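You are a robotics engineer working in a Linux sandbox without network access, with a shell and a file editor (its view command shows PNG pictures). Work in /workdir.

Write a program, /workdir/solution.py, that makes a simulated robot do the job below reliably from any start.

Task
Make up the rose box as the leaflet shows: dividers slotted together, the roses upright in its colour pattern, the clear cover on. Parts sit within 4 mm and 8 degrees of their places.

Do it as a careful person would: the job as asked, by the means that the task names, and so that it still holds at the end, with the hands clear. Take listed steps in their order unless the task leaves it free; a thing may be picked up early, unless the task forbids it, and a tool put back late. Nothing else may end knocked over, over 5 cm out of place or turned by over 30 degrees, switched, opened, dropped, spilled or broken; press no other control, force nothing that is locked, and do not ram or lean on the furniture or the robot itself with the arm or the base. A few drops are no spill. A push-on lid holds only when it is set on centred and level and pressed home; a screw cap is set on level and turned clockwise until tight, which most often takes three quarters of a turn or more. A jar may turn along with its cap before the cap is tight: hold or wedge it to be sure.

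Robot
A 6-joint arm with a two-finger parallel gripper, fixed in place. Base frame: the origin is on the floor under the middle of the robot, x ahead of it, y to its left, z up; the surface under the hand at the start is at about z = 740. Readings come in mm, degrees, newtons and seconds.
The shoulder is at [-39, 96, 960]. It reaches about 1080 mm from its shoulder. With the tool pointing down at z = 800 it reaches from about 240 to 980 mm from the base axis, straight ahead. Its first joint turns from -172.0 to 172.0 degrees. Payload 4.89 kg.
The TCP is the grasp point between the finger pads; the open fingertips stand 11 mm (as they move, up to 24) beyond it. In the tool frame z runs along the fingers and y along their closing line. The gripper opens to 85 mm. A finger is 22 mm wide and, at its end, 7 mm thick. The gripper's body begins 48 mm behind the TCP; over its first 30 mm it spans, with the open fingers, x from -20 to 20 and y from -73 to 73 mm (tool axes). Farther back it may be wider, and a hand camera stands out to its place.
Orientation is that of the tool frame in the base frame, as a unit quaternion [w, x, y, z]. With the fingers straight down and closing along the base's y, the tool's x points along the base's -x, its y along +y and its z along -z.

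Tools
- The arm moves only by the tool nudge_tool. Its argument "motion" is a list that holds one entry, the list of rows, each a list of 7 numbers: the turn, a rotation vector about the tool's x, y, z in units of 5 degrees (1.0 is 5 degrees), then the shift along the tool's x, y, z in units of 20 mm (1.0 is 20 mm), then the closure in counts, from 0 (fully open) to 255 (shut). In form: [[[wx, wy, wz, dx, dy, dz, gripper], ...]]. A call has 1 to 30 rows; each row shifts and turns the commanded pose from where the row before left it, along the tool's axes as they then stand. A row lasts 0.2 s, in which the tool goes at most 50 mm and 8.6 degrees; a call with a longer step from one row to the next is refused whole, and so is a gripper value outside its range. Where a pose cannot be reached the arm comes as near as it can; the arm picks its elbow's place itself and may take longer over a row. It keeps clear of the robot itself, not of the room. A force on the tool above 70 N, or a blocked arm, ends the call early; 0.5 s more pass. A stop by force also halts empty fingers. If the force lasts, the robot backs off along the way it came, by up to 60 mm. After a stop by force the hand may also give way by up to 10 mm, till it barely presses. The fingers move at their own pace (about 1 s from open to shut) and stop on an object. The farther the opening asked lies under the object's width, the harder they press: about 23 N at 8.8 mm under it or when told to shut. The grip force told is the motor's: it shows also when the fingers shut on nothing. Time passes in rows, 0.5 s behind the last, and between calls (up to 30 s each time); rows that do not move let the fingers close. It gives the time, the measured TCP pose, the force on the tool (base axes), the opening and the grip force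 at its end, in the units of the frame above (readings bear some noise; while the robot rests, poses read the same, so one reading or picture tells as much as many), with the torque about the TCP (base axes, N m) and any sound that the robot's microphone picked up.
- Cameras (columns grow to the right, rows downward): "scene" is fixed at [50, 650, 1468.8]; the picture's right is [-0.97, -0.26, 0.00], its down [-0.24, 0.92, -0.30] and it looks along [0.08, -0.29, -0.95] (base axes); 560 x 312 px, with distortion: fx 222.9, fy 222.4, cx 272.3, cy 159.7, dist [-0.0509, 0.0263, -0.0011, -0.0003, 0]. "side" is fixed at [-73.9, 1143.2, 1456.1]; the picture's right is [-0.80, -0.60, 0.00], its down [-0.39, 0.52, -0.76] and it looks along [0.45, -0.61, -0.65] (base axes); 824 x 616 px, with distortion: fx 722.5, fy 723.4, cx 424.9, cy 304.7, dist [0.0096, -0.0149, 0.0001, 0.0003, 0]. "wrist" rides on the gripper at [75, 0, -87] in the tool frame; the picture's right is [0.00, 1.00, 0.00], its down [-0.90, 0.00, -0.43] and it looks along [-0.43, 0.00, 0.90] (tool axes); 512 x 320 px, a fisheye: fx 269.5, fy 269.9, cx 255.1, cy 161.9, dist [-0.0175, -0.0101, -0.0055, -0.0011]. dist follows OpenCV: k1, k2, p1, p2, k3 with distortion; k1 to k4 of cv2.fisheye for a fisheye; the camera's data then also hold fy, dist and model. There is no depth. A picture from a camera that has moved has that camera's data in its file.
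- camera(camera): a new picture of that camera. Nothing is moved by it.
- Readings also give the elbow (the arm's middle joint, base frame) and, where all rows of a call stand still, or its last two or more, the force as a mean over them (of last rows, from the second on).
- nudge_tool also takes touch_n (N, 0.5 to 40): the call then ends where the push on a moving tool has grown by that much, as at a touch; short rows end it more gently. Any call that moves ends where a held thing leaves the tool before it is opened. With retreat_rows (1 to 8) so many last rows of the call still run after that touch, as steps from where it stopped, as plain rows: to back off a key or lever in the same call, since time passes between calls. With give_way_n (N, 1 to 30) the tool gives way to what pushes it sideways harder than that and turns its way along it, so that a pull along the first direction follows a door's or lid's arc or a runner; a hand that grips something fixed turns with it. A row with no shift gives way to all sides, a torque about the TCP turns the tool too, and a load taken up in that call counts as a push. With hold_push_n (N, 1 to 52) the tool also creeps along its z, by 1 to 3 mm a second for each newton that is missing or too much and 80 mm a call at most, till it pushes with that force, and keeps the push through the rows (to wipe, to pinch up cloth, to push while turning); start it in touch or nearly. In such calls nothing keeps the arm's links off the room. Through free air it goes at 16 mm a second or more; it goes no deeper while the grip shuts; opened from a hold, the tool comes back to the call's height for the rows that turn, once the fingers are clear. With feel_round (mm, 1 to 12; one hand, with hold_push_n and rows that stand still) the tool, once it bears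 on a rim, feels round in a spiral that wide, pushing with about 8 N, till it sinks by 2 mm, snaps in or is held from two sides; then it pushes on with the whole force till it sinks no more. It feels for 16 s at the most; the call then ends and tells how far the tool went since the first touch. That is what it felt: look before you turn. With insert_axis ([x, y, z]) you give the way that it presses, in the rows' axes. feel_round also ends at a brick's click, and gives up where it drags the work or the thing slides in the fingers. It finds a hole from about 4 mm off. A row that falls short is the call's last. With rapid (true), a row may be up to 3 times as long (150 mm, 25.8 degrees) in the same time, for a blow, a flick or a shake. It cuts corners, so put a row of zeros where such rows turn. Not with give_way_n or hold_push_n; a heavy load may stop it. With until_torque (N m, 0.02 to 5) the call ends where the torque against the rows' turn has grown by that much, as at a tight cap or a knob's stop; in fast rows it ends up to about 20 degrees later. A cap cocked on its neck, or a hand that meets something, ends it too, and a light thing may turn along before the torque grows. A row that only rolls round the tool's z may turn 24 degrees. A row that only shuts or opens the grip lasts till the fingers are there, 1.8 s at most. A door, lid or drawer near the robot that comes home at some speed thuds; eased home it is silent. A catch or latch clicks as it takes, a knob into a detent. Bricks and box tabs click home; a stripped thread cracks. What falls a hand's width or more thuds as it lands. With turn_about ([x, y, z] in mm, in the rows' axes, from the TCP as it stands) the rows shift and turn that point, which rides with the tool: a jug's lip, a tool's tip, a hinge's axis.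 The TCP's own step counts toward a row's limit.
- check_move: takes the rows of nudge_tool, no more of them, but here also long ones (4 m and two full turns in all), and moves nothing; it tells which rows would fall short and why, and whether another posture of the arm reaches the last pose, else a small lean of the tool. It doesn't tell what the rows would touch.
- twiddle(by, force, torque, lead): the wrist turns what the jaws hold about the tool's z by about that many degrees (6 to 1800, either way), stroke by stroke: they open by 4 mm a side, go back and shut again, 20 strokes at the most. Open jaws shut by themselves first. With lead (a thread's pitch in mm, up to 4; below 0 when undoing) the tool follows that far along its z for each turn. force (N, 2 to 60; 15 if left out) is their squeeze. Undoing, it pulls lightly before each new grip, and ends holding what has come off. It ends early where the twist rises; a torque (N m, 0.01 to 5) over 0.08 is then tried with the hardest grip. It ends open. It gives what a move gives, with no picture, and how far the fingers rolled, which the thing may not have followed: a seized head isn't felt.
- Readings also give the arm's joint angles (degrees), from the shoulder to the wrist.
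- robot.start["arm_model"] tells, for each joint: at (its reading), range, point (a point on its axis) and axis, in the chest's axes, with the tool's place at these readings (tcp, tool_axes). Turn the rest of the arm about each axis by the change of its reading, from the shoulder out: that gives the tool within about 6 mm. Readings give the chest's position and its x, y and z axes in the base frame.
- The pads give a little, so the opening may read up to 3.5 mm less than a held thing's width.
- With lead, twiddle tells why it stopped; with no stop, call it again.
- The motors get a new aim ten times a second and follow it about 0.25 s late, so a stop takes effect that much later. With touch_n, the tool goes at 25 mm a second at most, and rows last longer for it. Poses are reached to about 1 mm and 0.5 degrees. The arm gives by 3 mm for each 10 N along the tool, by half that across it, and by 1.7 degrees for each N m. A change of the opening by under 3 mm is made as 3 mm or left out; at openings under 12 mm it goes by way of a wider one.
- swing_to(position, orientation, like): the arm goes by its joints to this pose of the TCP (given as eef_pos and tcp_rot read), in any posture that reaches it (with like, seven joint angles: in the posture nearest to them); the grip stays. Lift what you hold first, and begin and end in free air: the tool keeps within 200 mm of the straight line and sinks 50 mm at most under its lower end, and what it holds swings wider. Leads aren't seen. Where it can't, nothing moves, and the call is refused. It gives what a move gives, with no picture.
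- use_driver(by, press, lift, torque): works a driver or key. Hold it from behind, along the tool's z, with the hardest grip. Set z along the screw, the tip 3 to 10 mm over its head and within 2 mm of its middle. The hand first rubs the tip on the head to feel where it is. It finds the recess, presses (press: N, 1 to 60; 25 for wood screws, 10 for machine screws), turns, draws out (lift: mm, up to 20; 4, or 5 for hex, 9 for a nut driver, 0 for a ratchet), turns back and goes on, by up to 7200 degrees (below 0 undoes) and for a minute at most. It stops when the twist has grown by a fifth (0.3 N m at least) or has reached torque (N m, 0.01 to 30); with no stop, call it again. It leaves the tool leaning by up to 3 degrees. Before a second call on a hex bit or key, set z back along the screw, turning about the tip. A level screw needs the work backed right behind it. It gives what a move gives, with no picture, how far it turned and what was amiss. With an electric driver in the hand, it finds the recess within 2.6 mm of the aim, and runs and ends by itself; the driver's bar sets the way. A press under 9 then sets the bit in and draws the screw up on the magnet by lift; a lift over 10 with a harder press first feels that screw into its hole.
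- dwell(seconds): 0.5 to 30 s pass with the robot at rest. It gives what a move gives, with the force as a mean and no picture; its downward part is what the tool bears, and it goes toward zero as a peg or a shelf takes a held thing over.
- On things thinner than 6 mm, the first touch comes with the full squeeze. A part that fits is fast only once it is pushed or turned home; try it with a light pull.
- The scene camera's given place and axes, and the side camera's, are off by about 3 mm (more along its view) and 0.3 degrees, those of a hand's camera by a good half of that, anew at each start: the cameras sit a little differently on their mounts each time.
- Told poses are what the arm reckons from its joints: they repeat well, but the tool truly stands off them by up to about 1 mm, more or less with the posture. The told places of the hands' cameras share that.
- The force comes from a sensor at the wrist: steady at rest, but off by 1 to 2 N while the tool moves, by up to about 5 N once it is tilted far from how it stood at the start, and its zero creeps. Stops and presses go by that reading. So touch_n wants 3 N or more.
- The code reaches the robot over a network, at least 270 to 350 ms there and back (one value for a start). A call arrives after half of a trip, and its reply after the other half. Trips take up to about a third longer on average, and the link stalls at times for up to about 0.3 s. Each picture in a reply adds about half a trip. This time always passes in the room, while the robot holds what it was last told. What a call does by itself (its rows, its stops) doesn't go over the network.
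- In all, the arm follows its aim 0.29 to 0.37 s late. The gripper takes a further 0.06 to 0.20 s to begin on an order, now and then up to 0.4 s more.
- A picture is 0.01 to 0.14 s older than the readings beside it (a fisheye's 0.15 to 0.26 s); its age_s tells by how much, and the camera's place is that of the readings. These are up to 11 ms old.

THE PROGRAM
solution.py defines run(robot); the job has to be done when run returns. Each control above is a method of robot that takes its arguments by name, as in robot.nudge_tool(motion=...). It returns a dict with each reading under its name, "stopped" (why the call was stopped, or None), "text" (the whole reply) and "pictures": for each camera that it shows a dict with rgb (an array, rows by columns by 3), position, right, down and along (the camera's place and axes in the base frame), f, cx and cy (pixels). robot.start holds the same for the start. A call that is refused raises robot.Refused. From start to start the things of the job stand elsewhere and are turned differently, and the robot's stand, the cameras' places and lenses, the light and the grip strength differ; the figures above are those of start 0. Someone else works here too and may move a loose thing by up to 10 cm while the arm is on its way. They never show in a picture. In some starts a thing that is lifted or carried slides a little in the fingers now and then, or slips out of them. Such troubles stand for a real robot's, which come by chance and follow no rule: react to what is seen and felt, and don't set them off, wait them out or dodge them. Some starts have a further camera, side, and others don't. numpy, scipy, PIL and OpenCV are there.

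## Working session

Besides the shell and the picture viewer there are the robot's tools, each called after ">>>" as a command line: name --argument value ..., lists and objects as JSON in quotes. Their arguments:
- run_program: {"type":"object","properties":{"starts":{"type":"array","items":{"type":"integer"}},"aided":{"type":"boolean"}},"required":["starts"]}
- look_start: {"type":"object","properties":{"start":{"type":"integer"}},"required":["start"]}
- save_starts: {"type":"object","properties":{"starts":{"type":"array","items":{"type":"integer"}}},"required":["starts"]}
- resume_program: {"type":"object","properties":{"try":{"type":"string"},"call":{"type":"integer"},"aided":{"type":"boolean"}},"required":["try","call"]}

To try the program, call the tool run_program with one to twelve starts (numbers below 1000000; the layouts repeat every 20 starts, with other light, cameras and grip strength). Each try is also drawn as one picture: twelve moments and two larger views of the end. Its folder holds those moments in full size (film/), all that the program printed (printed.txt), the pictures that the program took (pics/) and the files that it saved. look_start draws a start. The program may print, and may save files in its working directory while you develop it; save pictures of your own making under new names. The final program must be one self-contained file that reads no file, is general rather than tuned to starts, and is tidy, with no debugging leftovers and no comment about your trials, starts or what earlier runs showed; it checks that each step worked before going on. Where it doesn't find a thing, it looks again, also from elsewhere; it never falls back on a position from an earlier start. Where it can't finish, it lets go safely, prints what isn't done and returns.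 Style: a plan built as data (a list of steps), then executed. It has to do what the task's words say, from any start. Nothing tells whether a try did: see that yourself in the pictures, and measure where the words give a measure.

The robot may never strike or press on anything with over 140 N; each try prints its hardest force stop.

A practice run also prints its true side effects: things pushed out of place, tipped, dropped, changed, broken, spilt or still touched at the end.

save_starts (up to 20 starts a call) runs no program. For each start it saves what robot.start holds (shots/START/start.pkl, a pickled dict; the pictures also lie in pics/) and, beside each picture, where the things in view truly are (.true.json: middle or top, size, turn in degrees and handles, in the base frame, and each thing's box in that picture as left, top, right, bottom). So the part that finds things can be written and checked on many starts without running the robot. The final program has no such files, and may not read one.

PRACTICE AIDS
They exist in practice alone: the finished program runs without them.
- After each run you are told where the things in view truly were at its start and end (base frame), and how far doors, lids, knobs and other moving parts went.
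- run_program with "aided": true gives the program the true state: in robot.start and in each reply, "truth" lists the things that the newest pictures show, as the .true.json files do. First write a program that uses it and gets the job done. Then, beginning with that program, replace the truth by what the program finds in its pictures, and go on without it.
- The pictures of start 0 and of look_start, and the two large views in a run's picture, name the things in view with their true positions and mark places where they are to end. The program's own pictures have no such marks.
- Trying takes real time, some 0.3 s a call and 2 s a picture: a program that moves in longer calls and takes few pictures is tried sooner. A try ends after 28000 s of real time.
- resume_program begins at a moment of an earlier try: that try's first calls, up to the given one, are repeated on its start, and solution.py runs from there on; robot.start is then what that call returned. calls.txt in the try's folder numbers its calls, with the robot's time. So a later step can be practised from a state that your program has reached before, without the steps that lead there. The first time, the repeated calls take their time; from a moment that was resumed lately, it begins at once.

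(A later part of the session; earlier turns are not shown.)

>>> run_program --starts '[0,6,9,15]' --aided true

```text
start 0: the program ran to its end; ended at 733 s after 413 calls; force stops 0; side effects: none; picture: runs/012_start0/film.png
truly, at the start (base frame, mm): long divider middle [518.0, 710.0, 766.0], turned -90.0 degrees; long divider middle [544.0, 710.0, 766.0], turned -90.0 degrees; short divider middle [440.0, 710.0, 766.0], turned -90.0 degrees; short divider middle [466.0, 710.0, 766.0], turned -90.0 degrees; short divider middle [492.0, 710.0, 766.0], turned -90.0 degrees; red paper rose middle [260.0, 529.0, 777.0], turned -12.0 degrees; pink paper rose middle [386.0, 741.0, 777.0], turned -90.0 degrees; pink paper rose middle [314.0, 876.0, 760.0], turned 29.0 degrees; red paper rose middle [386.0, 617.0, 777.0], turned -90.0 degrees; pink paper rose middle [324.0, 679.0, 777.0], turned -90.0 degrees; white paper rose middle [262.0, 741.0, 777.0], turned -90.0 degrees; white paper rose middle [386.0, 803.0, 777.0], turned -90.0 degrees; pink paper rose middle [261.0, 645.0, 777.0], turned 107.0 degrees; red paper rose middle [386.0, 679.0, 777.0], turned -90.0 degrees; pink paper rose middle [263.0, 414.0, 777.0], turned -28.0 degrees; pink paper rose middle [262.0, 803.0, 777.0], turned -90.0 degrees
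truly, at the end (base frame, mm): long divider middle [451.0, 425.0, 771.0], turned -90.0 degrees; long divider middle [393.0, 425.0, 771.0], turned -90.0 degrees; short divider middle [423.0, 483.0, 771.0], turned 179.0 degrees; short divider middle [423.0, 368.0, 771.0], turned -180.0 degrees; short divider middle [422.0, 425.0, 771.0], turned 180.0 degrees; red paper rose middle [260.0, 529.0, 777.0], turned -12.0 degrees; pink paper rose middle [386.0, 741.0, 777.0], turned -90.0 degrees; pink paper rose middle [314.0, 876.0, 760.0], turned 29.0 degrees; red paper rose middle [386.0, 617.0, 777.0], turned -90.0 degrees; pink paper rose middle [324.0, 679.0, 777.0], turned -90.0 degrees; white paper rose middle [262.0, 741.0, 777.0], turned -90.0 degrees; white paper rose middle [422.0, 397.0, 782.0], turned -120.0 degrees; pink paper rose middle [261.0, 645.0, 777.0], turned 107.0 degrees; red paper rose middle [386.0, 679.0, 777.0], turned -90.0 degrees; pink paper rose middle [263.0, 414.0, 777.0], turned -28.0 degrees; pink paper rose middle [262.0, 803.0, 777.0], turned -90.0 degrees
set a white rose: the part isn't to be seen
set a white rose: the part isn't to be seen
set a white rose: the part isn't to be seen
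set a white rose: the part isn't to be seen
Not done: set a white rose; set a white rose; set a pink rose; set a pink rose; set a pink rose; set a pink ro

start 6: the program ran to its end; ended at 513 s after 288 calls; force stops 0; side effects: none; picture: runs/012_start6/film.png
truly, at the start (base frame, mm): long divider middle [818.0, -190.0, 766.0], turned -90.0 degrees; long divider middle [844.0, -190.0, 766.0], turned -90.0 degrees; short divider middle [740.0, -190.0, 766.0], turned -90.0 degrees; short divider middle [766.0, -190.0, 766.0], turned -90.0 degrees; short divider middle [792.0, -190.0, 766.0], turned -90.0 degrees; red paper rose middle [587.0, -385.0, 777.0], turned 84.0 degrees; pink paper rose middle [686.0, -159.0, 777.0], turned -90.0 degrees; pink paper rose middle [624.0, -97.0, 777.0], turned -90.0 degrees; red paper rose middle [567.0, -554.0, 777.0], turned 157.0 degrees; pink paper rose middle [624.0, -221.0, 777.0], turned -90.0 degrees; white paper rose middle [558.0, -179.0, 777.0], turned -60.0 degrees; white paper rose middle [686.0, -97.0, 777.0], turned -90.0 degrees; pink paper rose middle [553.0, -262.0, 777.0], turned 147.0 degrees; red paper rose middle [686.0, -221.0, 777.0], turned -90.0 degrees; pink paper rose middle [624.0, -159.0, 777.0], turned -90.0 degrees; pink paper rose middle [549.0, -71.0, 777.0], turned -23.0 degrees
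truly, at the end (base frame, mm): long divider middle [753.0, -474.0, 771.0], turned -90.0 degrees; long divider middle [695.0, -474.0, 771.0], turned -90.0 degrees; short divider middle [724.0, -416.0, 771.0], turned 0.0 degrees; short divider middle [724.0, -531.0, 771.0], turned 0.0 degrees; short divider middle [724.0, -474.0, 771.0], turned 0.0 degrees; red paper rose middle [587.0, -385.0, 777.0], turned 84.0 degrees; pink paper rose middle [686.0, -159.0, 777.0], turned -90.0 degrees; pink paper rose middle [624.0, -97.0, 777.0], turned -90.0 degrees; red paper rose middle [567.0, -554.0, 777.0], turned 157.0 degrees; pink paper rose middle [624.0, -221.0, 777.0], turned -90.0 degrees; white paper rose middle [723.0, -503.0, 782.0], turned -75.0 degrees; white paper rose middle [684.0, -99.0, 777.0], turned -90.0 degrees; pink paper rose middle [553.0, -262.0, 777.0], turned 147.0 degrees; red paper rose middle [686.0, -221.0, 777.0], turned -90.0 degrees; pink paper rose middle [624.0, -159.0, 777.0], turned -90.0 degrees; pink paper rose middle [549.0, -71.0, 777.0], turned -23.0 degrees
set a white rose: the rose met something on the way down
set a white rose: the fingers hold nothing
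set a white rose: the rose met something on the way down
set a white rose: the rose met something on the way down
Not done: set a white rose; set a white rose; set a pink rose; set a pink rose; set a pink rose; set a pink ro

start 9: the program ran to its end; ended at 448 s after 280 calls; force stops 1, the hardest at 83 N; side effects: none; picture: runs/012_start9/film.png
truly, at the start (base frame, mm): long divider middle [618.0, 710.0, 766.0], turned -90.0 degrees; long divider middle [644.0, 710.0, 766.0], turned -90.0 degrees; short divider middle [540.0, 710.0, 766.0], turned -90.0 degrees; short divider middle [566.0, 710.0, 766.0], turned -90.0 degrees; short divider middle [592.0, 710.0, 766.0], turned -90.0 degrees; red paper rose middle [357.0, 469.0, 777.0], turned -146.0 degrees; pink paper rose middle [486.0, 741.0, 777.0], turned -90.0 degrees; pink paper rose middle [424.0, 803.0, 777.0], turned -90.0 degrees; red paper rose middle [486.0, 617.0, 777.0], turned -90.0 degrees; pink paper rose middle [376.0, 665.0, 777.0], turned 176.0 degrees; white paper rose middle [362.0, 741.0, 777.0], turned -90.0 degrees; white paper rose middle [486.0, 803.0, 777.0], turned -90.0 degrees; pink paper rose middle [559.0, 880.0, 760.0], turned 177.0 degrees; red paper rose middle [486.0, 679.0, 777.0], turned -90.0 degrees; pink paper rose middle [424.0, 741.0, 777.0], turned -90.0 degrees; pink paper rose middle [362.0, 803.0, 777.0], turned -90.0 degrees
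truly, at the end (base frame, mm): long divider middle [555.0, 426.0, 771.0], turned -90.0 degrees; long divider middle [497.0, 424.0, 790.0], turned -89.0 degrees; short divider middle [540.0, 710.0, 766.0], turned -90.0 degrees; short divider middle [566.0, 710.0, 766.0], turned -90.0 degrees; short divider middle [592.0, 710.0, 766.0], turned -90.0 degrees; red paper rose middle [357.0, 469.0, 777.0], turned -146.0 degrees; pink paper rose middle [486.0, 741.0, 777.0], turned -90.0 degrees; pink paper rose middle [424.0, 803.0, 777.0], turned -90.0 degrees; red paper rose middle [486.0, 617.0, 777.0], turned -90.0 degrees; pink paper rose middle [376.0, 665.0, 777.0], turned 176.0 degrees; white paper rose middle [362.0, 741.0, 777.0], turned -90.0 degrees; white paper rose middle [486.0, 803.0, 777.0], turned -90.0 degrees; pink paper rose middle [559.0, 880.0, 760.0], turned 177.0 degrees; red paper rose middle [486.0, 679.0, 777.0], turned -90.0 degrees; pink paper rose middle [424.0, 741.0, 777.0], turned -90.0 degrees; pink paper rose middle [362.0, 803.0, 777.0], turned -90.0 degrees
slot in a long divider: stopped in row 1: the force on the tool passed its limit at 83 N (the readings are from after th
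slot in a long divider: the part isn't to be seen
slot in a long divider: the part isn't to be seen
slot in a long divider: the part isn't to be seen
Not done: slot in a long divider; slot in a short divider; slot in a short divider; slot in a short divider; s

start 15: the program ran to its end; ended at 1105 s after 681 calls; force stops 0; side effects: none; picture: runs/012_start15/film.png
truly, at the start (base frame, mm): long divider middle [240.0, 768.0, 766.0], turned 0.0 degrees; long divider middle [240.0, 794.0, 766.0], turned 0.0 degrees; short divider middle [240.0, 690.0, 766.0], turned 0.0 degrees; short divider middle [240.0, 716.0, 766.0], turned 0.0 degrees; short divider middle [240.0, 742.0, 766.0], turned 0.0 degrees; red paper rose middle [271.0, 512.0, 777.0], turned 0.0 degrees; pink paper rose middle [209.0, 636.0, 777.0], turned 0.0 degrees; pink paper rose middle [147.0, 574.0, 777.0], turned 0.0 degrees; red paper rose middle [333.0, 636.0, 777.0], turned 0.0 degrees; pink paper rose middle [429.0, 494.0, 777.0], turned -31.0 degrees; white paper rose middle [209.0, 512.0, 777.0], turned 0.0 degrees; white paper rose middle [147.0, 636.0, 777.0], turned 0.0 degrees; pink paper rose middle [345.0, 501.0, 777.0], turned 59.0 degrees; red paper rose middle [271.0, 636.0, 777.0], turned 0.0 degrees; pink paper rose middle [209.0, 574.0, 777.0], turned 0.0 degrees; pink paper rose middle [136.0, 493.0, 777.0], turned -169.0 degrees
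truly, at the end (base frame, mm): long divider middle [525.0, 645.0, 771.0], turned 0.0 degrees; long divider middle [525.0, 703.0, 771.0], turned 0.0 degrees; short divider middle [467.0, 674.0, 771.0], turned 90.0 degrees; short divider middle [583.0, 675.0, 771.0], turned 91.0 degrees; short divider middle [525.0, 674.0, 771.0], turned 90.0 degrees; red paper rose middle [437.0, 615.0, 782.0], turned 15.0 degrees; pink paper rose middle [611.0, 675.0, 782.0], turned -45.0 degrees; pink paper rose middle [554.0, 616.0, 782.0], turned 15.0 degrees; red paper rose middle [438.0, 731.0, 782.0], turned 45.0 degrees; pink paper rose middle [554.0, 732.0, 782.0], turned -1.0 degrees; white paper rose middle [553.0, 674.0, 782.0], turned 15.0 degrees; white paper rose middle [496.0, 674.0, 782.0], turned -15.0 degrees; pink paper rose middle [496.0, 734.0, 782.0], turned 88.0 degrees; red paper rose middle [612.0, 616.0, 782.0], turned 15.0 degrees; pink paper rose middle [438.0, 674.0, 782.0], turned -45.0 degrees; pink paper rose middle [495.0, 616.0, 782.0], turned -154.0 degrees
set a white rose: the rose doesn't get into its place
check a white rose: the part isn't to be seen
put the cover on: the cover doesn't show in the hand
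```

```bash
cd /workdir && cat src/1_core.py
```

```text
"""Make up the rose gift box: slot the dividers in, set the roses, put the cover on.

Lengths are in mm, angles in degrees, forces in N, all in the base frame.
"""
from collections import namedtuple
from functools import cache, cached_property

import cv2
import numpy as np
from scipy.ndimage import gaussian_filter1d
from scipy.optimize import least_squares
from scipy.spatial.transform import Rotation

# Heights of the work place.
TABLE = 740.0
MAT = TABLE + 9
FLOOR = MAT + 5                 # the inside of the box
RIM = MAT + 43
TRAVEL = 900.0                  # the TCP clears everything here, also with a part in the hand
SURVEY = 960.0

# Sizes of the parts.
PITCH = 58.0                    # of the cells
RIM_HALF = (117.0, 88.0)        # middle lines of the box's walls
WALL = 2.0
LONG, SHORT = 231.0, 173.0
DIVIDER_HEIGHT, DIVIDER_THICKNESS = 34.0, 3.0
HEAD_HEIGHT, HEAD_RADIUS = 40.0, 21.5
CUP_HEIGHT, CUP_RADII, LYING_TILT = 25.0, (15.5, 18.5), 81.0
COVER_HALF, COVER_HEIGHT = (121.5, 92.5), 66.0
RIBBON, KNOT, BOW = 12.0, 18.0, 74.0
LEDGE = MAT + 6                 # the cover stands on this

# The hand.
WIDEST = 85.0
NEAREST, SPARE = 235.0, 4.0     # the least distance from the first joint, the least reach to spare
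CAMERA = np.array([75.0, 0.0, -87.0])
UP = np.array([0.0, 0.0, 1.0])


class Setback(Exception):
    """An attempt failed in a way that a new attempt may mend."""


# ---------------------------------------------------------------- geometry

def wrap(angle, period=360.0):
    return (angle + period / 2) % period - period / 2


def direction(angle):
    return np.array([np.cos(np.radians(angle)), np.sin(np.radians(angle)), 0.0])


def bearing(vector):
    return float(np.degrees(np.arctan2(vector[1], vector[0])))


def turn(axis, angle):
    return Rotation.from_rotvec(np.radians(angle) * np.asarray(axis, float)).as_matrix()


def attitude(heading, lean=0.0):
    """Tool axes with the camera looking along `heading` and the fingers leaning that way."""
    return turn(UP, heading) @ turn([0, 1, 0], -lean) @ np.diag([-1.0, 1.0, -1.0])


def apart(a, b):
    return float(np.hypot(a[0] - b[0], a[1] - b[1]))


class Place(namedtuple("Place", "x y yaw")):
    """Where a thing stands on the table."""

    def at(self, along=0.0, across=0.0, z=0.0):
        return (np.array([self.x, self.y, z]) + along * direction(self.yaw)
                + across * direction(self.yaw + 90))

    def shifted(self, along=0.0, across=0.0, by=0.0):
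        return Place(*self.at(along, across)[:2], self.yaw + by)

    def facing(self, heading):
        """The same place of a thing with two like ends, with its yaw nearest to `heading`."""
        return Place(self.x, self.y, heading + wrap(self.yaw - heading, 180))

    def local(self, points):
        offset = np.asarray(points, float)[..., :2] - [self.x, self.y]
        return offset @ np.array([direction(self.yaw)[:2], direction(self.yaw + 90)[:2]]).T


class Pose(namedtuple("Pose", "position axes")):
    """A pose of the tool."""

    def moved(self, shift):
        return Pose(self.position + shift, self.axes)

    def at_height(self, z):
        return Pose(np.array([*self.position[:2], z]), self.axes)

    def turned(self, axis, angle, about):
        rotation = turn(axis, angle)
        return Pose(about + rotation @ (self.position - about), rotation @ self.axes)

    def towards(self, other, part):
        rotation = Rotation.from_matrix(self.axes.T @ other.axes).as_rotvec()
        return Pose(self.position + part * (other.position - self.position),
                    self.axes @ Rotation.from_rotvec(part * rotation).as_matrix())

    def carrying(self, start, goal):
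        """The pose that takes a thing, held at place `start` in this pose, to place `goal`."""
        return self.turned(UP, goal.yaw - start.yaw, start.at()).moved(goal.at() - start.at())

    @property
    def heading(self):
        return bearing(self.axes[:, 1]) - 90


def camera_pose(point, heading, lean=0.0):
    """The pose with the camera straight above `point` and the TCP at its height."""
    axes = attitude(heading, lean)
    return Pose(point - (axes @ CAMERA) * [1, 1, 0], axes)


def tip_length(opening):
    """How far the fingertips stand beyond the TCP."""
    return np.sqrt(57.5 ** 2 - (opening / 2 - 5.7) ** 2) - 33.0


def hand_blocks(opening):
    """The hand as blocks in the tool frame, each given by its x, y and z ranges."""
    tip, half = tip_length(opening), opening / 2
    blocks = [((-20, 20), (-73, 73), (-95, -48)), ((-58, 40), (-40, 40), (-200, -80)),
              ((62, 88), (-14, 14), (-110, -81)), ((88, 99), (-14, 14), (-115, -95))]
    for side in (-1, 1):
        blocks += [((-11, 11), (side * half, side * (half + 8)), (tip - 38, tip)),
                   ((-14, 14), (side * half, side * (half + 17)), (tip - 46, tip - 32)),
                   ((-20, 20), (side * (half + 2), side * (half + 33)), (-60, tip - 42))]
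    return blocks


def block_points(block, spacing):
    ranges = [np.linspace(a, b, int(np.ceil(abs(b - a) / spacing)) + 1) for a, b in block]
    return np.stack(np.meshgrid(*ranges), -1).reshape(-1, 3)


class Obstacle(namedtuple("Obstacle", "place half radius top")):
    """An upright prism: a rectangle of the given half sizes, grown by `radius`."""

    def distance(self, points):
        outside = np.maximum(np.abs(self.place.local(points)) - self.half, 0)
        return np.maximum(np.linalg.norm(outside, axis=-1) - self.radius, points[..., 2] - self.top)


@cache
def hand_points(*openings):
    return np.concatenate([block_points(block, 8) for opening in openings for block in hand_blocks(opening)])


def clearances(pose, openings, obstacles):
    """The least distance from the hand, at any of the openings, to each obstacle."""
    points = pose.position + hand_points(*openings) @ pose.axes.T
    points = points[points[:, 2] < MAT + COVER_HEIGHT + 30]
    return np.array([obstacle.distance(points).min(initial=99.0) for obstacle in obstacles])


# ---------------------------------------------------------------- the arm

class Arm:
    """Moves the tool along straight lines and keeps track of the commanded pose."""

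    def __init__(self, robot):
        self.robot = robot
        self.reading = robot.start
        self.aim = self.pose
        self.opening = WIDEST
        model = robot.start["arm_model"]
        points, axes = np.array(model["point"]), np.array(model["axis"])
        lateral = axes[1]
        self.base = np.array(robot.start["chest position"]) + points[0]
        self.stretch = sum(np.linalg.norm(np.cross(points[b] - points[a], lateral))
                           for a, b in ((1, 3), (3, 4)))
        self.side_offset = (points[6] - points[0]) @ lateral
        self.wrist_length = abs((points[6] - points[4]) @ axes[5])
        self.hand_length = (np.array(model["tcp"]) - points[5]) @ axes[6]

    @property
    def pose(self):
        w, x, y, z = self.reading["tcp_rot"]
        return Pose(np.array(self.reading["eef_pos"], float), Rotation.from_quat([x, y, z, w]).as_matrix())

    @property
    def force(self):
        return np.array(self.reading["contact_force"], float)

    @property
    def width(self):
        return self.reading["gripper_width"]

    @property
    def grip(self):
        return self.reading["finger_force"]

    def outward(self, point):
        return bearing(np.asarray(point)[:2] - self.base[:2])

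    def posture(self, pose):
        """The reach that is to spare at a pose, and the angle of the last joint there."""
        along = pose.axes[:, 2]
        wrist = pose.position - self.hand_length * along - self.base
        radius = max(np.hypot(*wrist[:2]), self.side_offset)
        lateral = direction(bearing(wrist) - np.degrees(np.arcsin(self.side_offset / radius)) + 90)
        link = np.cross(along, lateral)
        link /= np.linalg.norm(link)
        spare = self.stretch - np.linalg.norm(np.cross(wrist - self.wrist_length * link, lateral))
        return spare, np.degrees(np.arctan2(link @ pose.axes[:, 1], -link @ pose.axes[:, 0]))

    def reaches(self, *poses):
        for pose in poses:
            spare, roll = self.posture(pose)
            if spare < SPARE or abs(roll) > 155 or apart(pose.position, self.base) < NEAREST:
                return False
        return True

    def easier(self, point, yaw):
        """Of the two headings along a line, the one that points away from the robot."""
        outward = self.outward(point)
        return outward + wrap(yaw - outward, 180)

    def within_reach(self, pose):
        """The pose, drawn in or pushed out just so far that the arm can take it."""
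        outward = direction(self.outward(pose.position))
        pose = pose.moved(outward * max(0.0, NEAREST - apart(pose.position, self.base)))
        while self.posture(pose)[0] < SPARE:
            pose = pose.moved(-2 * outward)
        return pose

    def _send(self, rows, **limits):
        counts = int(round(255 * (1 - self.opening / WIDEST)))
        motion = [[float(value) for value in row] + [counts] for row in rows]
        self.reading = self.robot.nudge_tool(motion=[motion], **limits)
        return self.reading["stopped"]

    def _path(self, goal, stride):
        """Poses from the commanded one to the goal, turning the way that the last joint allows."""
        start = self.aim
        spin = wrap(goal.heading - start.heading)
        if abs(self.posture(start)[1] - spin - self.posture(goal)[1]) > 180:
            spin -= 360 * np.sign(spin)
        tilt = Rotation.from_matrix(start.axes.T @ turn(UP, -spin) @ goal.axes).as_rotvec()
        shift = goal.position - start.position
        angle = abs(spin) + np.degrees(np.linalg.norm(tilt))
        count = int(np.ceil(max(np.linalg.norm(shift) / stride, angle / 8, 1)))
        between = [Pose(start.position + shift * part,
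                        turn(UP, spin * part) @ start.axes @ Rotation.from_rotvec(tilt * part).as_matrix())
                   for part in np.arange(1, count) / count]
        return [*map(self.within_reach, between), goal]

    def _follow(self, poses, touch):
        rows = [[*np.degrees(Rotation.from_matrix(a.axes.T @ b.axes).as_rotvec()) / 5,
                 *a.axes.T @ (b.position - a.position) / 20] for a, b in zip([self.aim, *poses], poses)]
        stopped = self._send(rows, **({"touch_n": touch} if touch else {}))
        self.aim = self.pose if stopped else poses[-1]
        if stopped and not (touch and "as much as was asked" in stopped):
            raise Setback(stopped)
        return bool(stopped)

    def move(self, goal, stride=36.0, touch=None):
        """Go straight to a pose. With `touch`, stop at that force and tell whether it was met."""
        for _ in range(3):
            poses = self._path(goal, stride)
            if any(self._follow(poses[first:first + 30], touch) for first in range(0, len(poses), 30)):
                return True
            arrived = np.linalg.norm(self.pose.position - goal.position) < 3
            if arrived and np.linalg.norm(self.force) < 3.5:
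                self.aim = self.aim.towards(self.pose, 0.45)
            if arrived or touch:
                return False
            self.aim = self.pose
        raise Setback("the arm doesn't get to its pose")

    def rise(self, z, stride=36.0):
        if self.aim.position[2] < z - 1:
            self.move(self.within_reach(self.aim.at_height(z)), stride)

    def travel(self, goal, z=TRAVEL, stride=36.0):
        """Go to a pose by way of a height at which nothing is in the way."""
        self.rise(z, stride)
        if goal.position[2] < z - 1:
            self.move(self.within_reach(goal.at_height(z)), stride)
        self.move(goal, stride)

    def set_opening(self, opening):
        self.opening = float(np.clip(opening, 0, WIDEST))
        self._send([[0] * 6])
        return self.width


# ---------------------------------------------------------------- pictures

class View:
    """A picture with its camera. `mount` corrects the camera's shift and turn in its own axes."""

    def __init__(self, picture, mount=np.zeros(6), pose=None, opening=WIDEST, tint=1.0):
        self.pose, self.opening = pose, opening
        self.rgb = np.float32(np.asarray(picture["rgb"]) / tint)
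        u, _, vt = np.linalg.svd(np.array([picture[k] for k in ("right", "down", "along")], float))
        self.told = np.array(picture["position"], float), u @ vt
        self.focal = np.array([picture["f"], picture.get("fy", picture["f"])])
        self.centre = np.array([picture["cx"], picture["cy"]])
        self.fisheye = picture.get("model") == "fisheye"
        self.dist = np.array(picture.get("dist", np.zeros(5)), float)
        self.remount(mount)

    def remount(self, mount):
        position, axes = self.told
        self.position = position + mount[:3] @ axes
        self.axes = Rotation.from_rotvec(np.radians(mount[3:])).as_matrix() @ axes

    def project(self, points):
        """Pixels of points; those behind or far beside the camera come to lie off the picture."""
        q = (np.asarray(points, float) - self.position) @ self.axes.T
        radius = np.hypot(q[..., 0], q[..., 1]) + 1e-9
        angle = np.arctan2(radius, q[..., 2])
        seen = angle < 1.12
        angle, k = np.minimum(angle, 1.12), self.dist
        if self.fisheye:
            bent = angle * np.polyval([*k[::-1], 1], angle ** 2)
            flat = q[..., :2] * (bent / radius)[..., None]
        else:
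            x, y = np.moveaxis(q[..., :2] * (np.tan(angle) / radius)[..., None], -1, 0)
            r2 = x * x + y * y
            gain = np.polyval([k[4], k[1], k[0], 1], r2)
            flat = np.stack([x * gain + 2 * k[2] * x * y + k[3] * (r2 + 2 * x * x),
                             y * gain + k[2] * (r2 + 2 * y * y) + 2 * k[3] * x * y], -1)
        return np.where(seen[..., None], flat * self.focal + self.centre, -1000.0)

    def sights(self, pixels):
        """Unit rays of a fisheye's pixels, in the camera's axes."""
        flat = (np.asarray(pixels, float) - self.centre) / self.focal
        bent = np.linalg.norm(flat, axis=-1) + 1e-9
        angle = bent
        for _ in range(8):
            angle = bent / np.polyval([*self.dist[::-1], 1], angle ** 2)
        return np.concatenate([flat * (np.sin(angle) / bent)[..., None], np.cos(angle)[..., None]], -1)

    def on_level(self, pixels, z):
        rays = self.sights(pixels) @ self.axes
        return self.position + rays * ((z - self.position[2]) / rays[..., 2])[..., None]

    def sample(self, image, points):
        return sample(image, self.project(points))

    @cached_property
    def clear(self):
        """1 where the picture shows the room, 0 where the hand may hide it."""
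        mask = np.ones(self.rgb.shape[:2], np.float32)
        if self.pose is not None:
            for block in hand_blocks(self.opening)[4:]:
                pixels = self.project(self.pose.position + block_points(block, 20) @ self.pose.axes.T)
                hull = cv2.convexHull(pixels[pixels[:, 0] > -999].astype(np.int32))
                cv2.fillConvexPoly(mask, hull, 0)
        return cv2.erode(mask, np.ones((7, 7)))


def sample(image, pixels):
    """The image's values at any array of pixels; zero off the picture."""
    pixels = np.asarray(pixels, np.float32)
    flat = pixels.reshape(-1, 2)
    rows = np.pad(flat, ((0, -len(flat) % 512), (0, 0))).reshape(-1, 512, 2)
    values = cv2.remap(np.asarray(image, np.float32), rows[..., 0], rows[..., 1], cv2.INTER_LINEAR)
    return values.reshape(-1, *image.shape[2:])[:len(flat)].reshape(pixels.shape[:-1] + image.shape[2:])


def blurred(image, sigma):
    return cv2.GaussianBlur(np.asarray(image, np.float32), (0, 0), sigma)


class Grid:
    """A level square of sample points, for views from above."""

    def __init__(self, centre, half, cell):
        self.cell = cell
        steps = np.arange(-half, half + cell / 2, cell)
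        self.xy = np.stack(np.meshgrid(centre[0] + steps, centre[1] + steps), -1)

    def at(self, z):
        return np.dstack([self.xy, np.full(self.xy.shape[:2], z)])

    def stencil(self, half, yaw):
        """Coordinates along and across `yaw` on a small square of cells."""
        steps = np.arange(-int(half / self.cell), int(half / self.cell) + 1) * self.cell
        return np.moveaxis(Place(0, 0, yaw).local(np.stack(np.meshgrid(steps, steps), -1)), -1, 0)

    def best_match(self, image, half, shape, yaws):
        """The place where the mean of an image under `shape(along, across)` is greatest."""
        best = (-np.inf, None)
        for yaw in yaws:
            kernel = shape(*self.stencil(half, yaw)).astype(np.float32)
            score = cv2.filter2D(image, -1, kernel / kernel[kernel > 0].sum(), borderType=cv2.BORDER_CONSTANT)
            best = max(best, (float(score.max()), Place(*self.xy.reshape(-1, 2)[score.argmax()], yaw)),
                       key=lambda match: match[0])
        return best


def trace_band(view, image, start, end, width, leeway):
    """Pixels on the middle line of a bright, level band that runs about from start to end."""
    length = np.linalg.norm(end - start)
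    along = (end - start) / length
    points = start + np.linspace(0, length, max(2, int(length / 4)))[:, None] * along
    pixels = view.project(points)
    tangents, sides = view.project(points + along) - pixels, view.project(points + np.cross(UP, along)) - pixels
    found = []
    for pixel, tangent, side in zip(pixels, tangents, sides):
        if not 0 < np.linalg.norm(tangent) < 20:
            continue
        tangent = tangent / np.linalg.norm(tangent)
        normal = np.array([-tangent[1], tangent[0]])
        scale = min(abs(side @ normal), 20)
        half, reach = max(width * scale / 2, 1.1), max(leeway * scale, 1.5)
        offsets = np.arange(-(reach + half + 2), reach + half + 2, 0.25)
        patch = pixel + offsets[None, :, None] * normal + np.arange(-2, 3)[:, None, None] * tangent
        inside = ((patch > 0) & (patch < np.array(image.shape[::-1]) - 1)).all((0, 2))
        profile = sample(image, patch).mean(0)
        slope = gaussian_filter1d(profile, 2.4, order=1) * 4 * (gaussian_filter1d(inside * 1.0, 2.4) > 0.99)
        middles = np.arange(-reach, reach, 0.05)
        rising, falling = np.interp(middles - half, offsets, slope), -np.interp(middles + half, offsets, slope)
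        strength = np.sqrt(np.maximum(rising, 0) * np.maximum(falling, 0))
        best = strength.argmax()
        if 0 < best < len(middles) - 1 and strength[best] > 0.03 * (np.interp(middles[best], offsets, profile) + 20):
            found.append(pixel + middles[best] * normal)
    return np.reshape(found, (-1, 2))


def fit_bands(views, images, lines, guess, width, leeways, spread, before=None):
    """Fit the parameters of `lines(parameters)` to the bands that the views show.

    `spread` tells how far each parameter may stray from the guess, and `before` is called
    with the parameters ahead of each use of the views. Gives the parameters and the number
    of points that bear out each line.
    """
    guess = parameters = np.array(guess, float)

    def misses(values):
        if before:
            before(values)
        segments, errors = lines(values), []
        for view, index, sights in traces:
            normal = np.cross(segments[index][0] - view.position, segments[index][1] - view.position)
            errors.append(view.focal[0] * sights @ view.axes @ normal / np.linalg.norm(normal))
        return errors

    for leeway in leeways:
        traces = [(view, index, view.sights(trace_band(view, image, *segment, width, leeway)))
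                  for view, image in zip(views, images) for index, segment in enumerate(lines(parameters))]
        for scale in (leeway, 0.4):
            parameters = least_squares(lambda values: np.concatenate([*misses(values), 0.4 * (values - guess) / spread]),
                                       parameters, loss="cauchy", f_scale=scale).x
        errors = misses(parameters)
    support = np.zeros(len(lines(parameters)), int)
    for (_, index, _), error in zip(traces, errors):
        support[index] += np.sum(np.abs(error) < 1.0)
    return parameters, support
```

```bash
cd /workdir && cat src/2_see.py
```

```text
# ---------------------------------------------------------------- colours

def channels(view, sigma=0.8):
    return np.moveaxis(blurred(view.rgb, sigma) + 4, -1, 0)


def is_blue(view):
    r, g, b = channels(view)
    return (b > 1.4 * r) & (b > 1.1 * g) & (b > 30)


def is_mat(view):
    r, g, b = channels(view, 1.2)
    return (g > 1.22 * r) & (g > 1.04 * b) & (b > 0.6 * g)


def is_cream(view):
    r, g, b = channels(view)
    mat = is_mat(view)
    return (r > 1.05 * b) & (r > g) & (r < 1.3 * g) & (b > 0.62 * g) & (g > 1.45 * np.median(g[mat] if mat.any() else g))


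def is_grey(view):
    r, g, b = channels(view, 1.2)
    return (np.abs(r / g - 0.97) < 0.11) & (np.abs(b / g - 1.02) < 0.09) & (g > 35)


def is_cup(view):
    r, g, b = channels(view)
    return (g > 1.4 * r) & (g > 2 * b)


def is_petal(view, colour):
    """White petals, or else red and pink ones alike."""
    r, g, b = channels(view)
    if colour == "white":
        return (r > 1.07 * b + 2) & (r > 0.98 * g) & (r < 1.25 * g + 3) & (b > 0.72 * g) & (g > 25)
    return (r > 1.5 * g) & (r > 1.15 * b) & (b > 0.9 * g - 3) & (r > 18)


def is_ground(view):
    return is_mat(view) | is_grey(view) | is_blue(view)


def is_yellow(view):
    r, g, b = channels(view)
    return (g > 1.75 * b) & (r > g) & (r < 1.5 * g) & (g > 60)


def measure_tint(views):
    """The colour cast of the hand's camera, from the grey table top."""
    grey = np.median(np.concatenate([view.rgb[is_grey(view)] for view in views]), 0)
    return grey / grey.mean()


def yellowness(view):
    r, g, b = np.moveaxis(view.rgb, -1, 0)
    return np.maximum(np.minimum(r, 1.25 * g) - b - 10, 0)


# ---------------------------------------------------------------- the box

def rim_lines(box):
    a, b = RIM_HALF
    return ([(box.at(6 - a, s * b, RIM), box.at(a - 6, s * b, RIM)) for s in (-1, 1)]
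            + [(box.at(s * a, 6 - b, RIM), box.at(s * a, b - 6, RIM)) for s in (-1, 1)])


def spot_box(views, centre):
    """Roughly where blue patches of the box's size lie within green, the likeliest first."""
    grid, found = Grid(centre, 1100, 6), []
    for view in views:
        points = grid.at((MAT + RIM) / 2)
        blue = cv2.morphologyEx(np.uint8(view.sample(is_blue(view), points) > 0.5), cv2.MORPH_OPEN, np.ones((3, 3)))
        green = view.sample(is_mat(view), points)
        count, labels, stats, _ = cv2.connectedComponentsWithStats(blue)
        for label in range(1, count):
            share = stats[label, cv2.CC_STAT_AREA] * grid.cell ** 2 / (4 * RIM_HALF[0] * RIM_HALF[1])
            if 0.2 < share < 2.5:
                patch = np.uint8(labels == label)
                ring = cv2.dilate(patch, np.ones((13, 13))) > patch
                found.append((green[ring].mean() * min(share, 1), grid.xy[patch > 0].mean(0)))
    return [point for score, point in sorted(found, key=lambda entry: -entry[0]) if score > 0.04]


def search_box(view, centre):
    """The box's place from its bright rim, anywhere near a point."""
    grid = Grid(centre, 300, 2.0)
    light = view.rgb.mean(2)
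    ridge = cv2.morphologyEx(blurred(light, 0.6), cv2.MORPH_TOPHAT, np.ones((5, 5))) / (light + 20)
    ridge = np.minimum(ridge, 0.15) * is_blue(view)
    ridge = blurred(view.sample(ridge, grid.at(RIM)), 1.2)

    def outline(along, across):
        return np.abs(np.maximum(np.abs(along) - RIM_HALF[0], np.abs(across) - RIM_HALF[1])) < 1.5

    return grid.best_match(ridge, 150, outline, np.arange(0, 180, 2.0))[1]


def fit_box(view, guess):
    """The box's place near a guess, or None where the view doesn't bear it out."""
    values, support = fit_bands([view], [view.rgb.mean(2)], lambda v: rim_lines(Place(*v)), guess, WALL,
                                (5, 2, 1.2), [20, 20, 10])
    if support[:2].max() >= 15 and support[2:].max() >= 15 and np.sum(support >= 8) >= 3:
        return Place(*values)
    return None


def fit_mount(views, guess):
    """The box's place together with the error of the hand's camera on its mount, or None."""
    def remount(values):
        for view in views:
            view.remount(values[3:])

    values, support = fit_bands(views, [view.rgb.mean(2) for view in views], lambda v: rim_lines(Place(*v[:3])),
                                [*guess, *np.zeros(6)], WALL, (6, 2.5, 1.2), [30, 30, 10, 2, 2, 2, 0.1, 0.1, 0.1], remount)
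    return (Place(*values[:3]), values[3:]) if np.sort(support)[1] >= 12 * len(views) else None


# ---------------------------------------------------------------- the dividers

Blob = namedtuple("Blob", "place length width")


def spot_dividers(view):
    """Long, cream patches on the mat: single upright dividers, or several that hide each other."""
    grid, found = Grid(view.position, 400, 1.0), []
    points = grid.at(MAT + DIVIDER_HEIGHT)
    along, across = grid.stencil(6, view.pose.heading)
    cream = np.uint8(view.sample(is_cream(view) * view.clear, points) > 0.5)
    cream = cv2.morphologyEx(cream, cv2.MORPH_CLOSE, np.uint8((np.abs(across) < 0.75) & (np.abs(along) < 6.1)))
    green = view.sample(is_mat(view), points)
    count, labels, stats, _ = cv2.connectedComponentsWithStats(cream)
    for label in np.flatnonzero(stats[1:, cv2.CC_STAT_AREA] > 200) + 1:
        patch = np.uint8(labels == label)
        (x, y), sizes, yaw = cv2.minAreaRect(np.float32(grid.xy[patch > 0]))
        ring = cv2.dilate(patch, np.ones((61, 61))) > patch
        if 90 < max(sizes) < LONG + 40 and min(sizes) < 160 and green[ring].mean() > 0.08:
            found.append(Blob(Place(x, y, yaw if sizes[0] > sizes[1] else yaw + 90), max(sizes), min(sizes)))
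    return found


def fit_top_edge(view, guess, top, reach, leeway):
    """The line of a divider's top edge over the stretch `reach`; its place along it is kept."""
    def lines(values):
        place = guess.shifted(0, *values)
        return [(place.at(reach[0], 0, top), place.at(reach[1], 0, top))]

    values, support = fit_bands([view], [view.rgb[..., 0]], lines, [0, 0], DIVIDER_THICKNESS, (leeway, 1.5), [20, 10])
    return guess.shifted(0, *values) if support[0] >= 0.5 * (reach[1] - reach[0]) / 4 else None


def edge_profile(view, place, top, steps):
    """The brightness along a divider's top edge, as a share of the usual."""
    points = place.at(0, 0, top) + steps[:, None, None] * direction(place.yaw) \
        + np.array([-0.5, 0, 0.5])[:, None] * direction(place.yaw + 90)
    seen = view.sample(np.ones(view.rgb.shape[:2]), points).min(1) > 0.99
    profile = view.sample(view.rgb[..., 0], points).mean(1)
    return profile / max(np.percentile(profile, 80), 1), seen


def fit_near_end(view, place, length, top, leeway):
    """The divider's place from the end that points against its yaw, or None."""
    steps = np.arange(-leeway - 4, leeway + 12, 0.1) - length / 2
    profile, seen = edge_profile(view, place, top, steps)
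    slope = gaussian_filter1d(profile, 5, order=1) * 10 * (gaussian_filter1d(seen * 1.0, 5) > 0.99)
    strong = np.flatnonzero(slope > max(0.7 * slope.max(), 0.08))
    if not len(strong):
        return None
    last = strong[strong > strong[-1] - 15]
    return place.shifted(steps[last[slope[last].argmax()]] + length / 2)


# ---------------------------------------------------------------- the roses

Rose = namedtuple("Rose", "colour head axis")


def across_sight(view, point):
    """Two unit vectors that span the plane across the line of sight to a point."""
    sight = (point - view.position) / np.linalg.norm(point - view.position)
    first = np.cross(sight, view.axes[1])
    return np.array([first, np.cross(sight, first)]) / np.linalg.norm(first)


def fit_head(view, colour, point):
    """The middle of the head seen about `point`, at the height of that point, or None."""
    petals, height = blurred(is_petal(view, colour), 0.7), point[2]
    angles, radii = np.radians(np.arange(0, 360, 6)), np.arange(0, 34, 0.25)
    spokes = np.stack([np.cos(angles), np.sin(angles)], -1)
    for _ in range(4):
        plane = across_sight(view, point)
        points = point + radii[None, :, None] * (spokes @ plane)[:, None]
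        inside = gaussian_filter1d(view.sample(petals, points), 4, axis=1) > 0.5
        ends = np.cumsum(np.where(inside, 1.0, -2.0), 1).argmax(1)
        seen = view.sample(view.clear, points)[np.arange(len(ends)), np.minimum(ends + 6, len(radii) - 1)] > 0.9
        edge = (spokes * radii[ends, None])[seen & (ends > 8) & (ends < len(radii) - 6)]
        if len(edge) < 30:
            return None
        fit = least_squares(lambda v: np.linalg.norm(edge - v[:2], axis=1) - v[2], [0, 0, HEAD_RADIUS],
                            loss="cauchy", f_scale=1.5)
        sight = point + fit.x[:2] @ plane - view.position
        point = view.position + sight * (height - view.position[2]) / sight[2]
    return point if np.sum(np.abs(fit.fun) < 3) >= 36 and 14 < fit.x[2] < 29 else None


def spot_roses(view):
    """The roses that a view shows steeply from above, taken to stand upright on the mat."""
    grid, found = Grid(view.position, 260, 2.0), []
    points = grid.at(MAT + HEAD_HEIGHT)
    steep = np.linalg.norm(grid.xy - view.position[:2], axis=-1) < view.position[2] - MAT - HEAD_HEIGHT
    radius = np.hypot(*grid.stencil(34, 0))

    def mean(image, inner, outer):
        kernel = np.float32((radius >= inner) & (radius <= outer))
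        return cv2.filter2D(view.sample(image, points), -1, kernel / kernel.sum())

    framed = mean(is_ground(view) | is_cup(view), 24, 33) > 0.25 * mean(view.clear, 24, 33)
    red, green, blue = (mean(view.rgb[..., index], 0, 11) for index in range(3))
    pale = green + blue > 0.22 * red
    for colour in ("white", "red"):
        petals = is_petal(view, colour) * view.clear
        merit = mean(petals, 0, 21) - mean(petals, 25, 31)
        peaks = (merit == cv2.dilate(merit, np.uint8(radius < 25))) & (merit > 0.25) & (mean(petals, 0, 9) > 0.85)
        for peak in zip(*np.nonzero(peaks & steep & framed)):
            head = fit_head(view, colour, points[peak])
            if head is not None and all(apart(head, other.head) > 15 for other in found):
                found.append(Rose("pink" if colour == "red" and pale[peak] else colour, head, UP))
    return found


def cross_sights(views, points):
    """The point nearest to the lines of sight to the given points, and how far it misses them."""
    sights = [(point - view.position) / np.linalg.norm(point - view.position) for view, point in zip(views, points)]
    normals = [np.eye(3) - np.outer(sight, sight) for sight in sights]
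    point = np.linalg.solve(sum(normals), sum(normal @ view.position for normal, view in zip(normals, views)))
    return point, max(np.linalg.norm(normal @ (point - view.position)) for normal, view in zip(normals, views))


def fit_axis(views, head):
    """The way from a rose's foot to its head, from where its green cup shows."""
    steps = np.arange(-50, 51.0)
    flat = np.stack(np.meshgrid(steps, steps), -1)
    beside_head = np.linalg.norm(flat, axis=-1) > HEAD_RADIUS + 1
    ring = np.array([direction(angle) for angle in range(0, 360, 30)])
    cup = np.concatenate([ring * radius + (z - HEAD_HEIGHT) * UP for radius, z in zip(CUP_RADII, (0, CUP_HEIGHT))])
    planes = [across_sight(view, head) for view in views]
    votes = [view.sample((1.0 * is_cup(view) - is_ground(view)) * view.clear, head + flat @ plane) * beside_head
             for view, plane in zip(views, planes)]

    def merit(rotation):
        total = 0.0
        for view, plane, vote in zip(views, planes, votes):
            sight, points = head - view.position, head + cup @ rotation.T - view.position
            outline = (points * (sight @ sight / (points @ sight))[:, None]) @ plane.T
            mask = np.zeros(vote.shape, np.uint8)
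            cv2.fillConvexPoly(mask, cv2.convexHull(np.int32(np.round(outline + 50))), 1)
            total += vote[mask > 0].sum()
        return total

    lying = head[2] < MAT + HEAD_RADIUS + 4
    tilts = [LYING_TILT] if lying else range(18, 100, 9)
    tilted = max((turn(direction(azimuth), tilt) for tilt in tilts for azimuth in range(0, 360, 5)), key=merit)
    return tilted @ UP if lying or merit(tilted) > max(merit(np.eye(3)), 0) + 150 else UP


# ---------------------------------------------------------------- the cover

def ribbon_lines(cover, top):
    a, b = COVER_HALF
    return ([(cover.at(s * (BOW / 2 + 8), 0, top), cover.at(s * (a - 6), 0, top)) for s in (-1, 1)]
            + [(cover.at(0, s * (KNOT + 2), top), cover.at(0, s * (b - 6), top)) for s in (-1, 1)])


def search_cover(views, centre, half):
    """The cover's place from the cross of its ribbon, or None."""
    grid = Grid(centre, half, 3.0)
    points = grid.at(MAT + COVER_HEIGHT)
    yellow = np.max([view.sample(is_yellow(view) * view.clear, points) for view in views], 0)

    def cross(along, across):
        off_arms = [np.abs(side) + 99 * (np.abs(length) > limit)
                    for length, side, limit in ((along, across, COVER_HALF[0]), (across, along, COVER_HALF[1]))]
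        off = np.minimum(*off_arms)
        bow = (np.abs(along) < BOW / 2) & (np.abs(across) < KNOT / 2 + 2)
        return np.where(bow | (off < RIBBON / 2), 1.0, -0.5 * ((off > 20) & (off < 30)))

    score, place = grid.best_match(yellow, 130, cross, np.arange(0, 180, 3.0))
    return place if score > 0.3 else None


def fit_cover(views, guess, top, leeway, spread):
    """The cover's place and the height of its top, which may stray by `spread`, or None."""
    values, support = fit_bands(views, [yellowness(view) for view in views], lambda v: ribbon_lines(Place(*v[:3]), v[3]),
                                [*guess, top], RIBBON, (leeway, 3, 2), [30, 30, 10, spread])
    return (Place(*values[:3]), values[3]) if support[:2].sum() >= 6 and support[2:].sum() >= 10 else None
```

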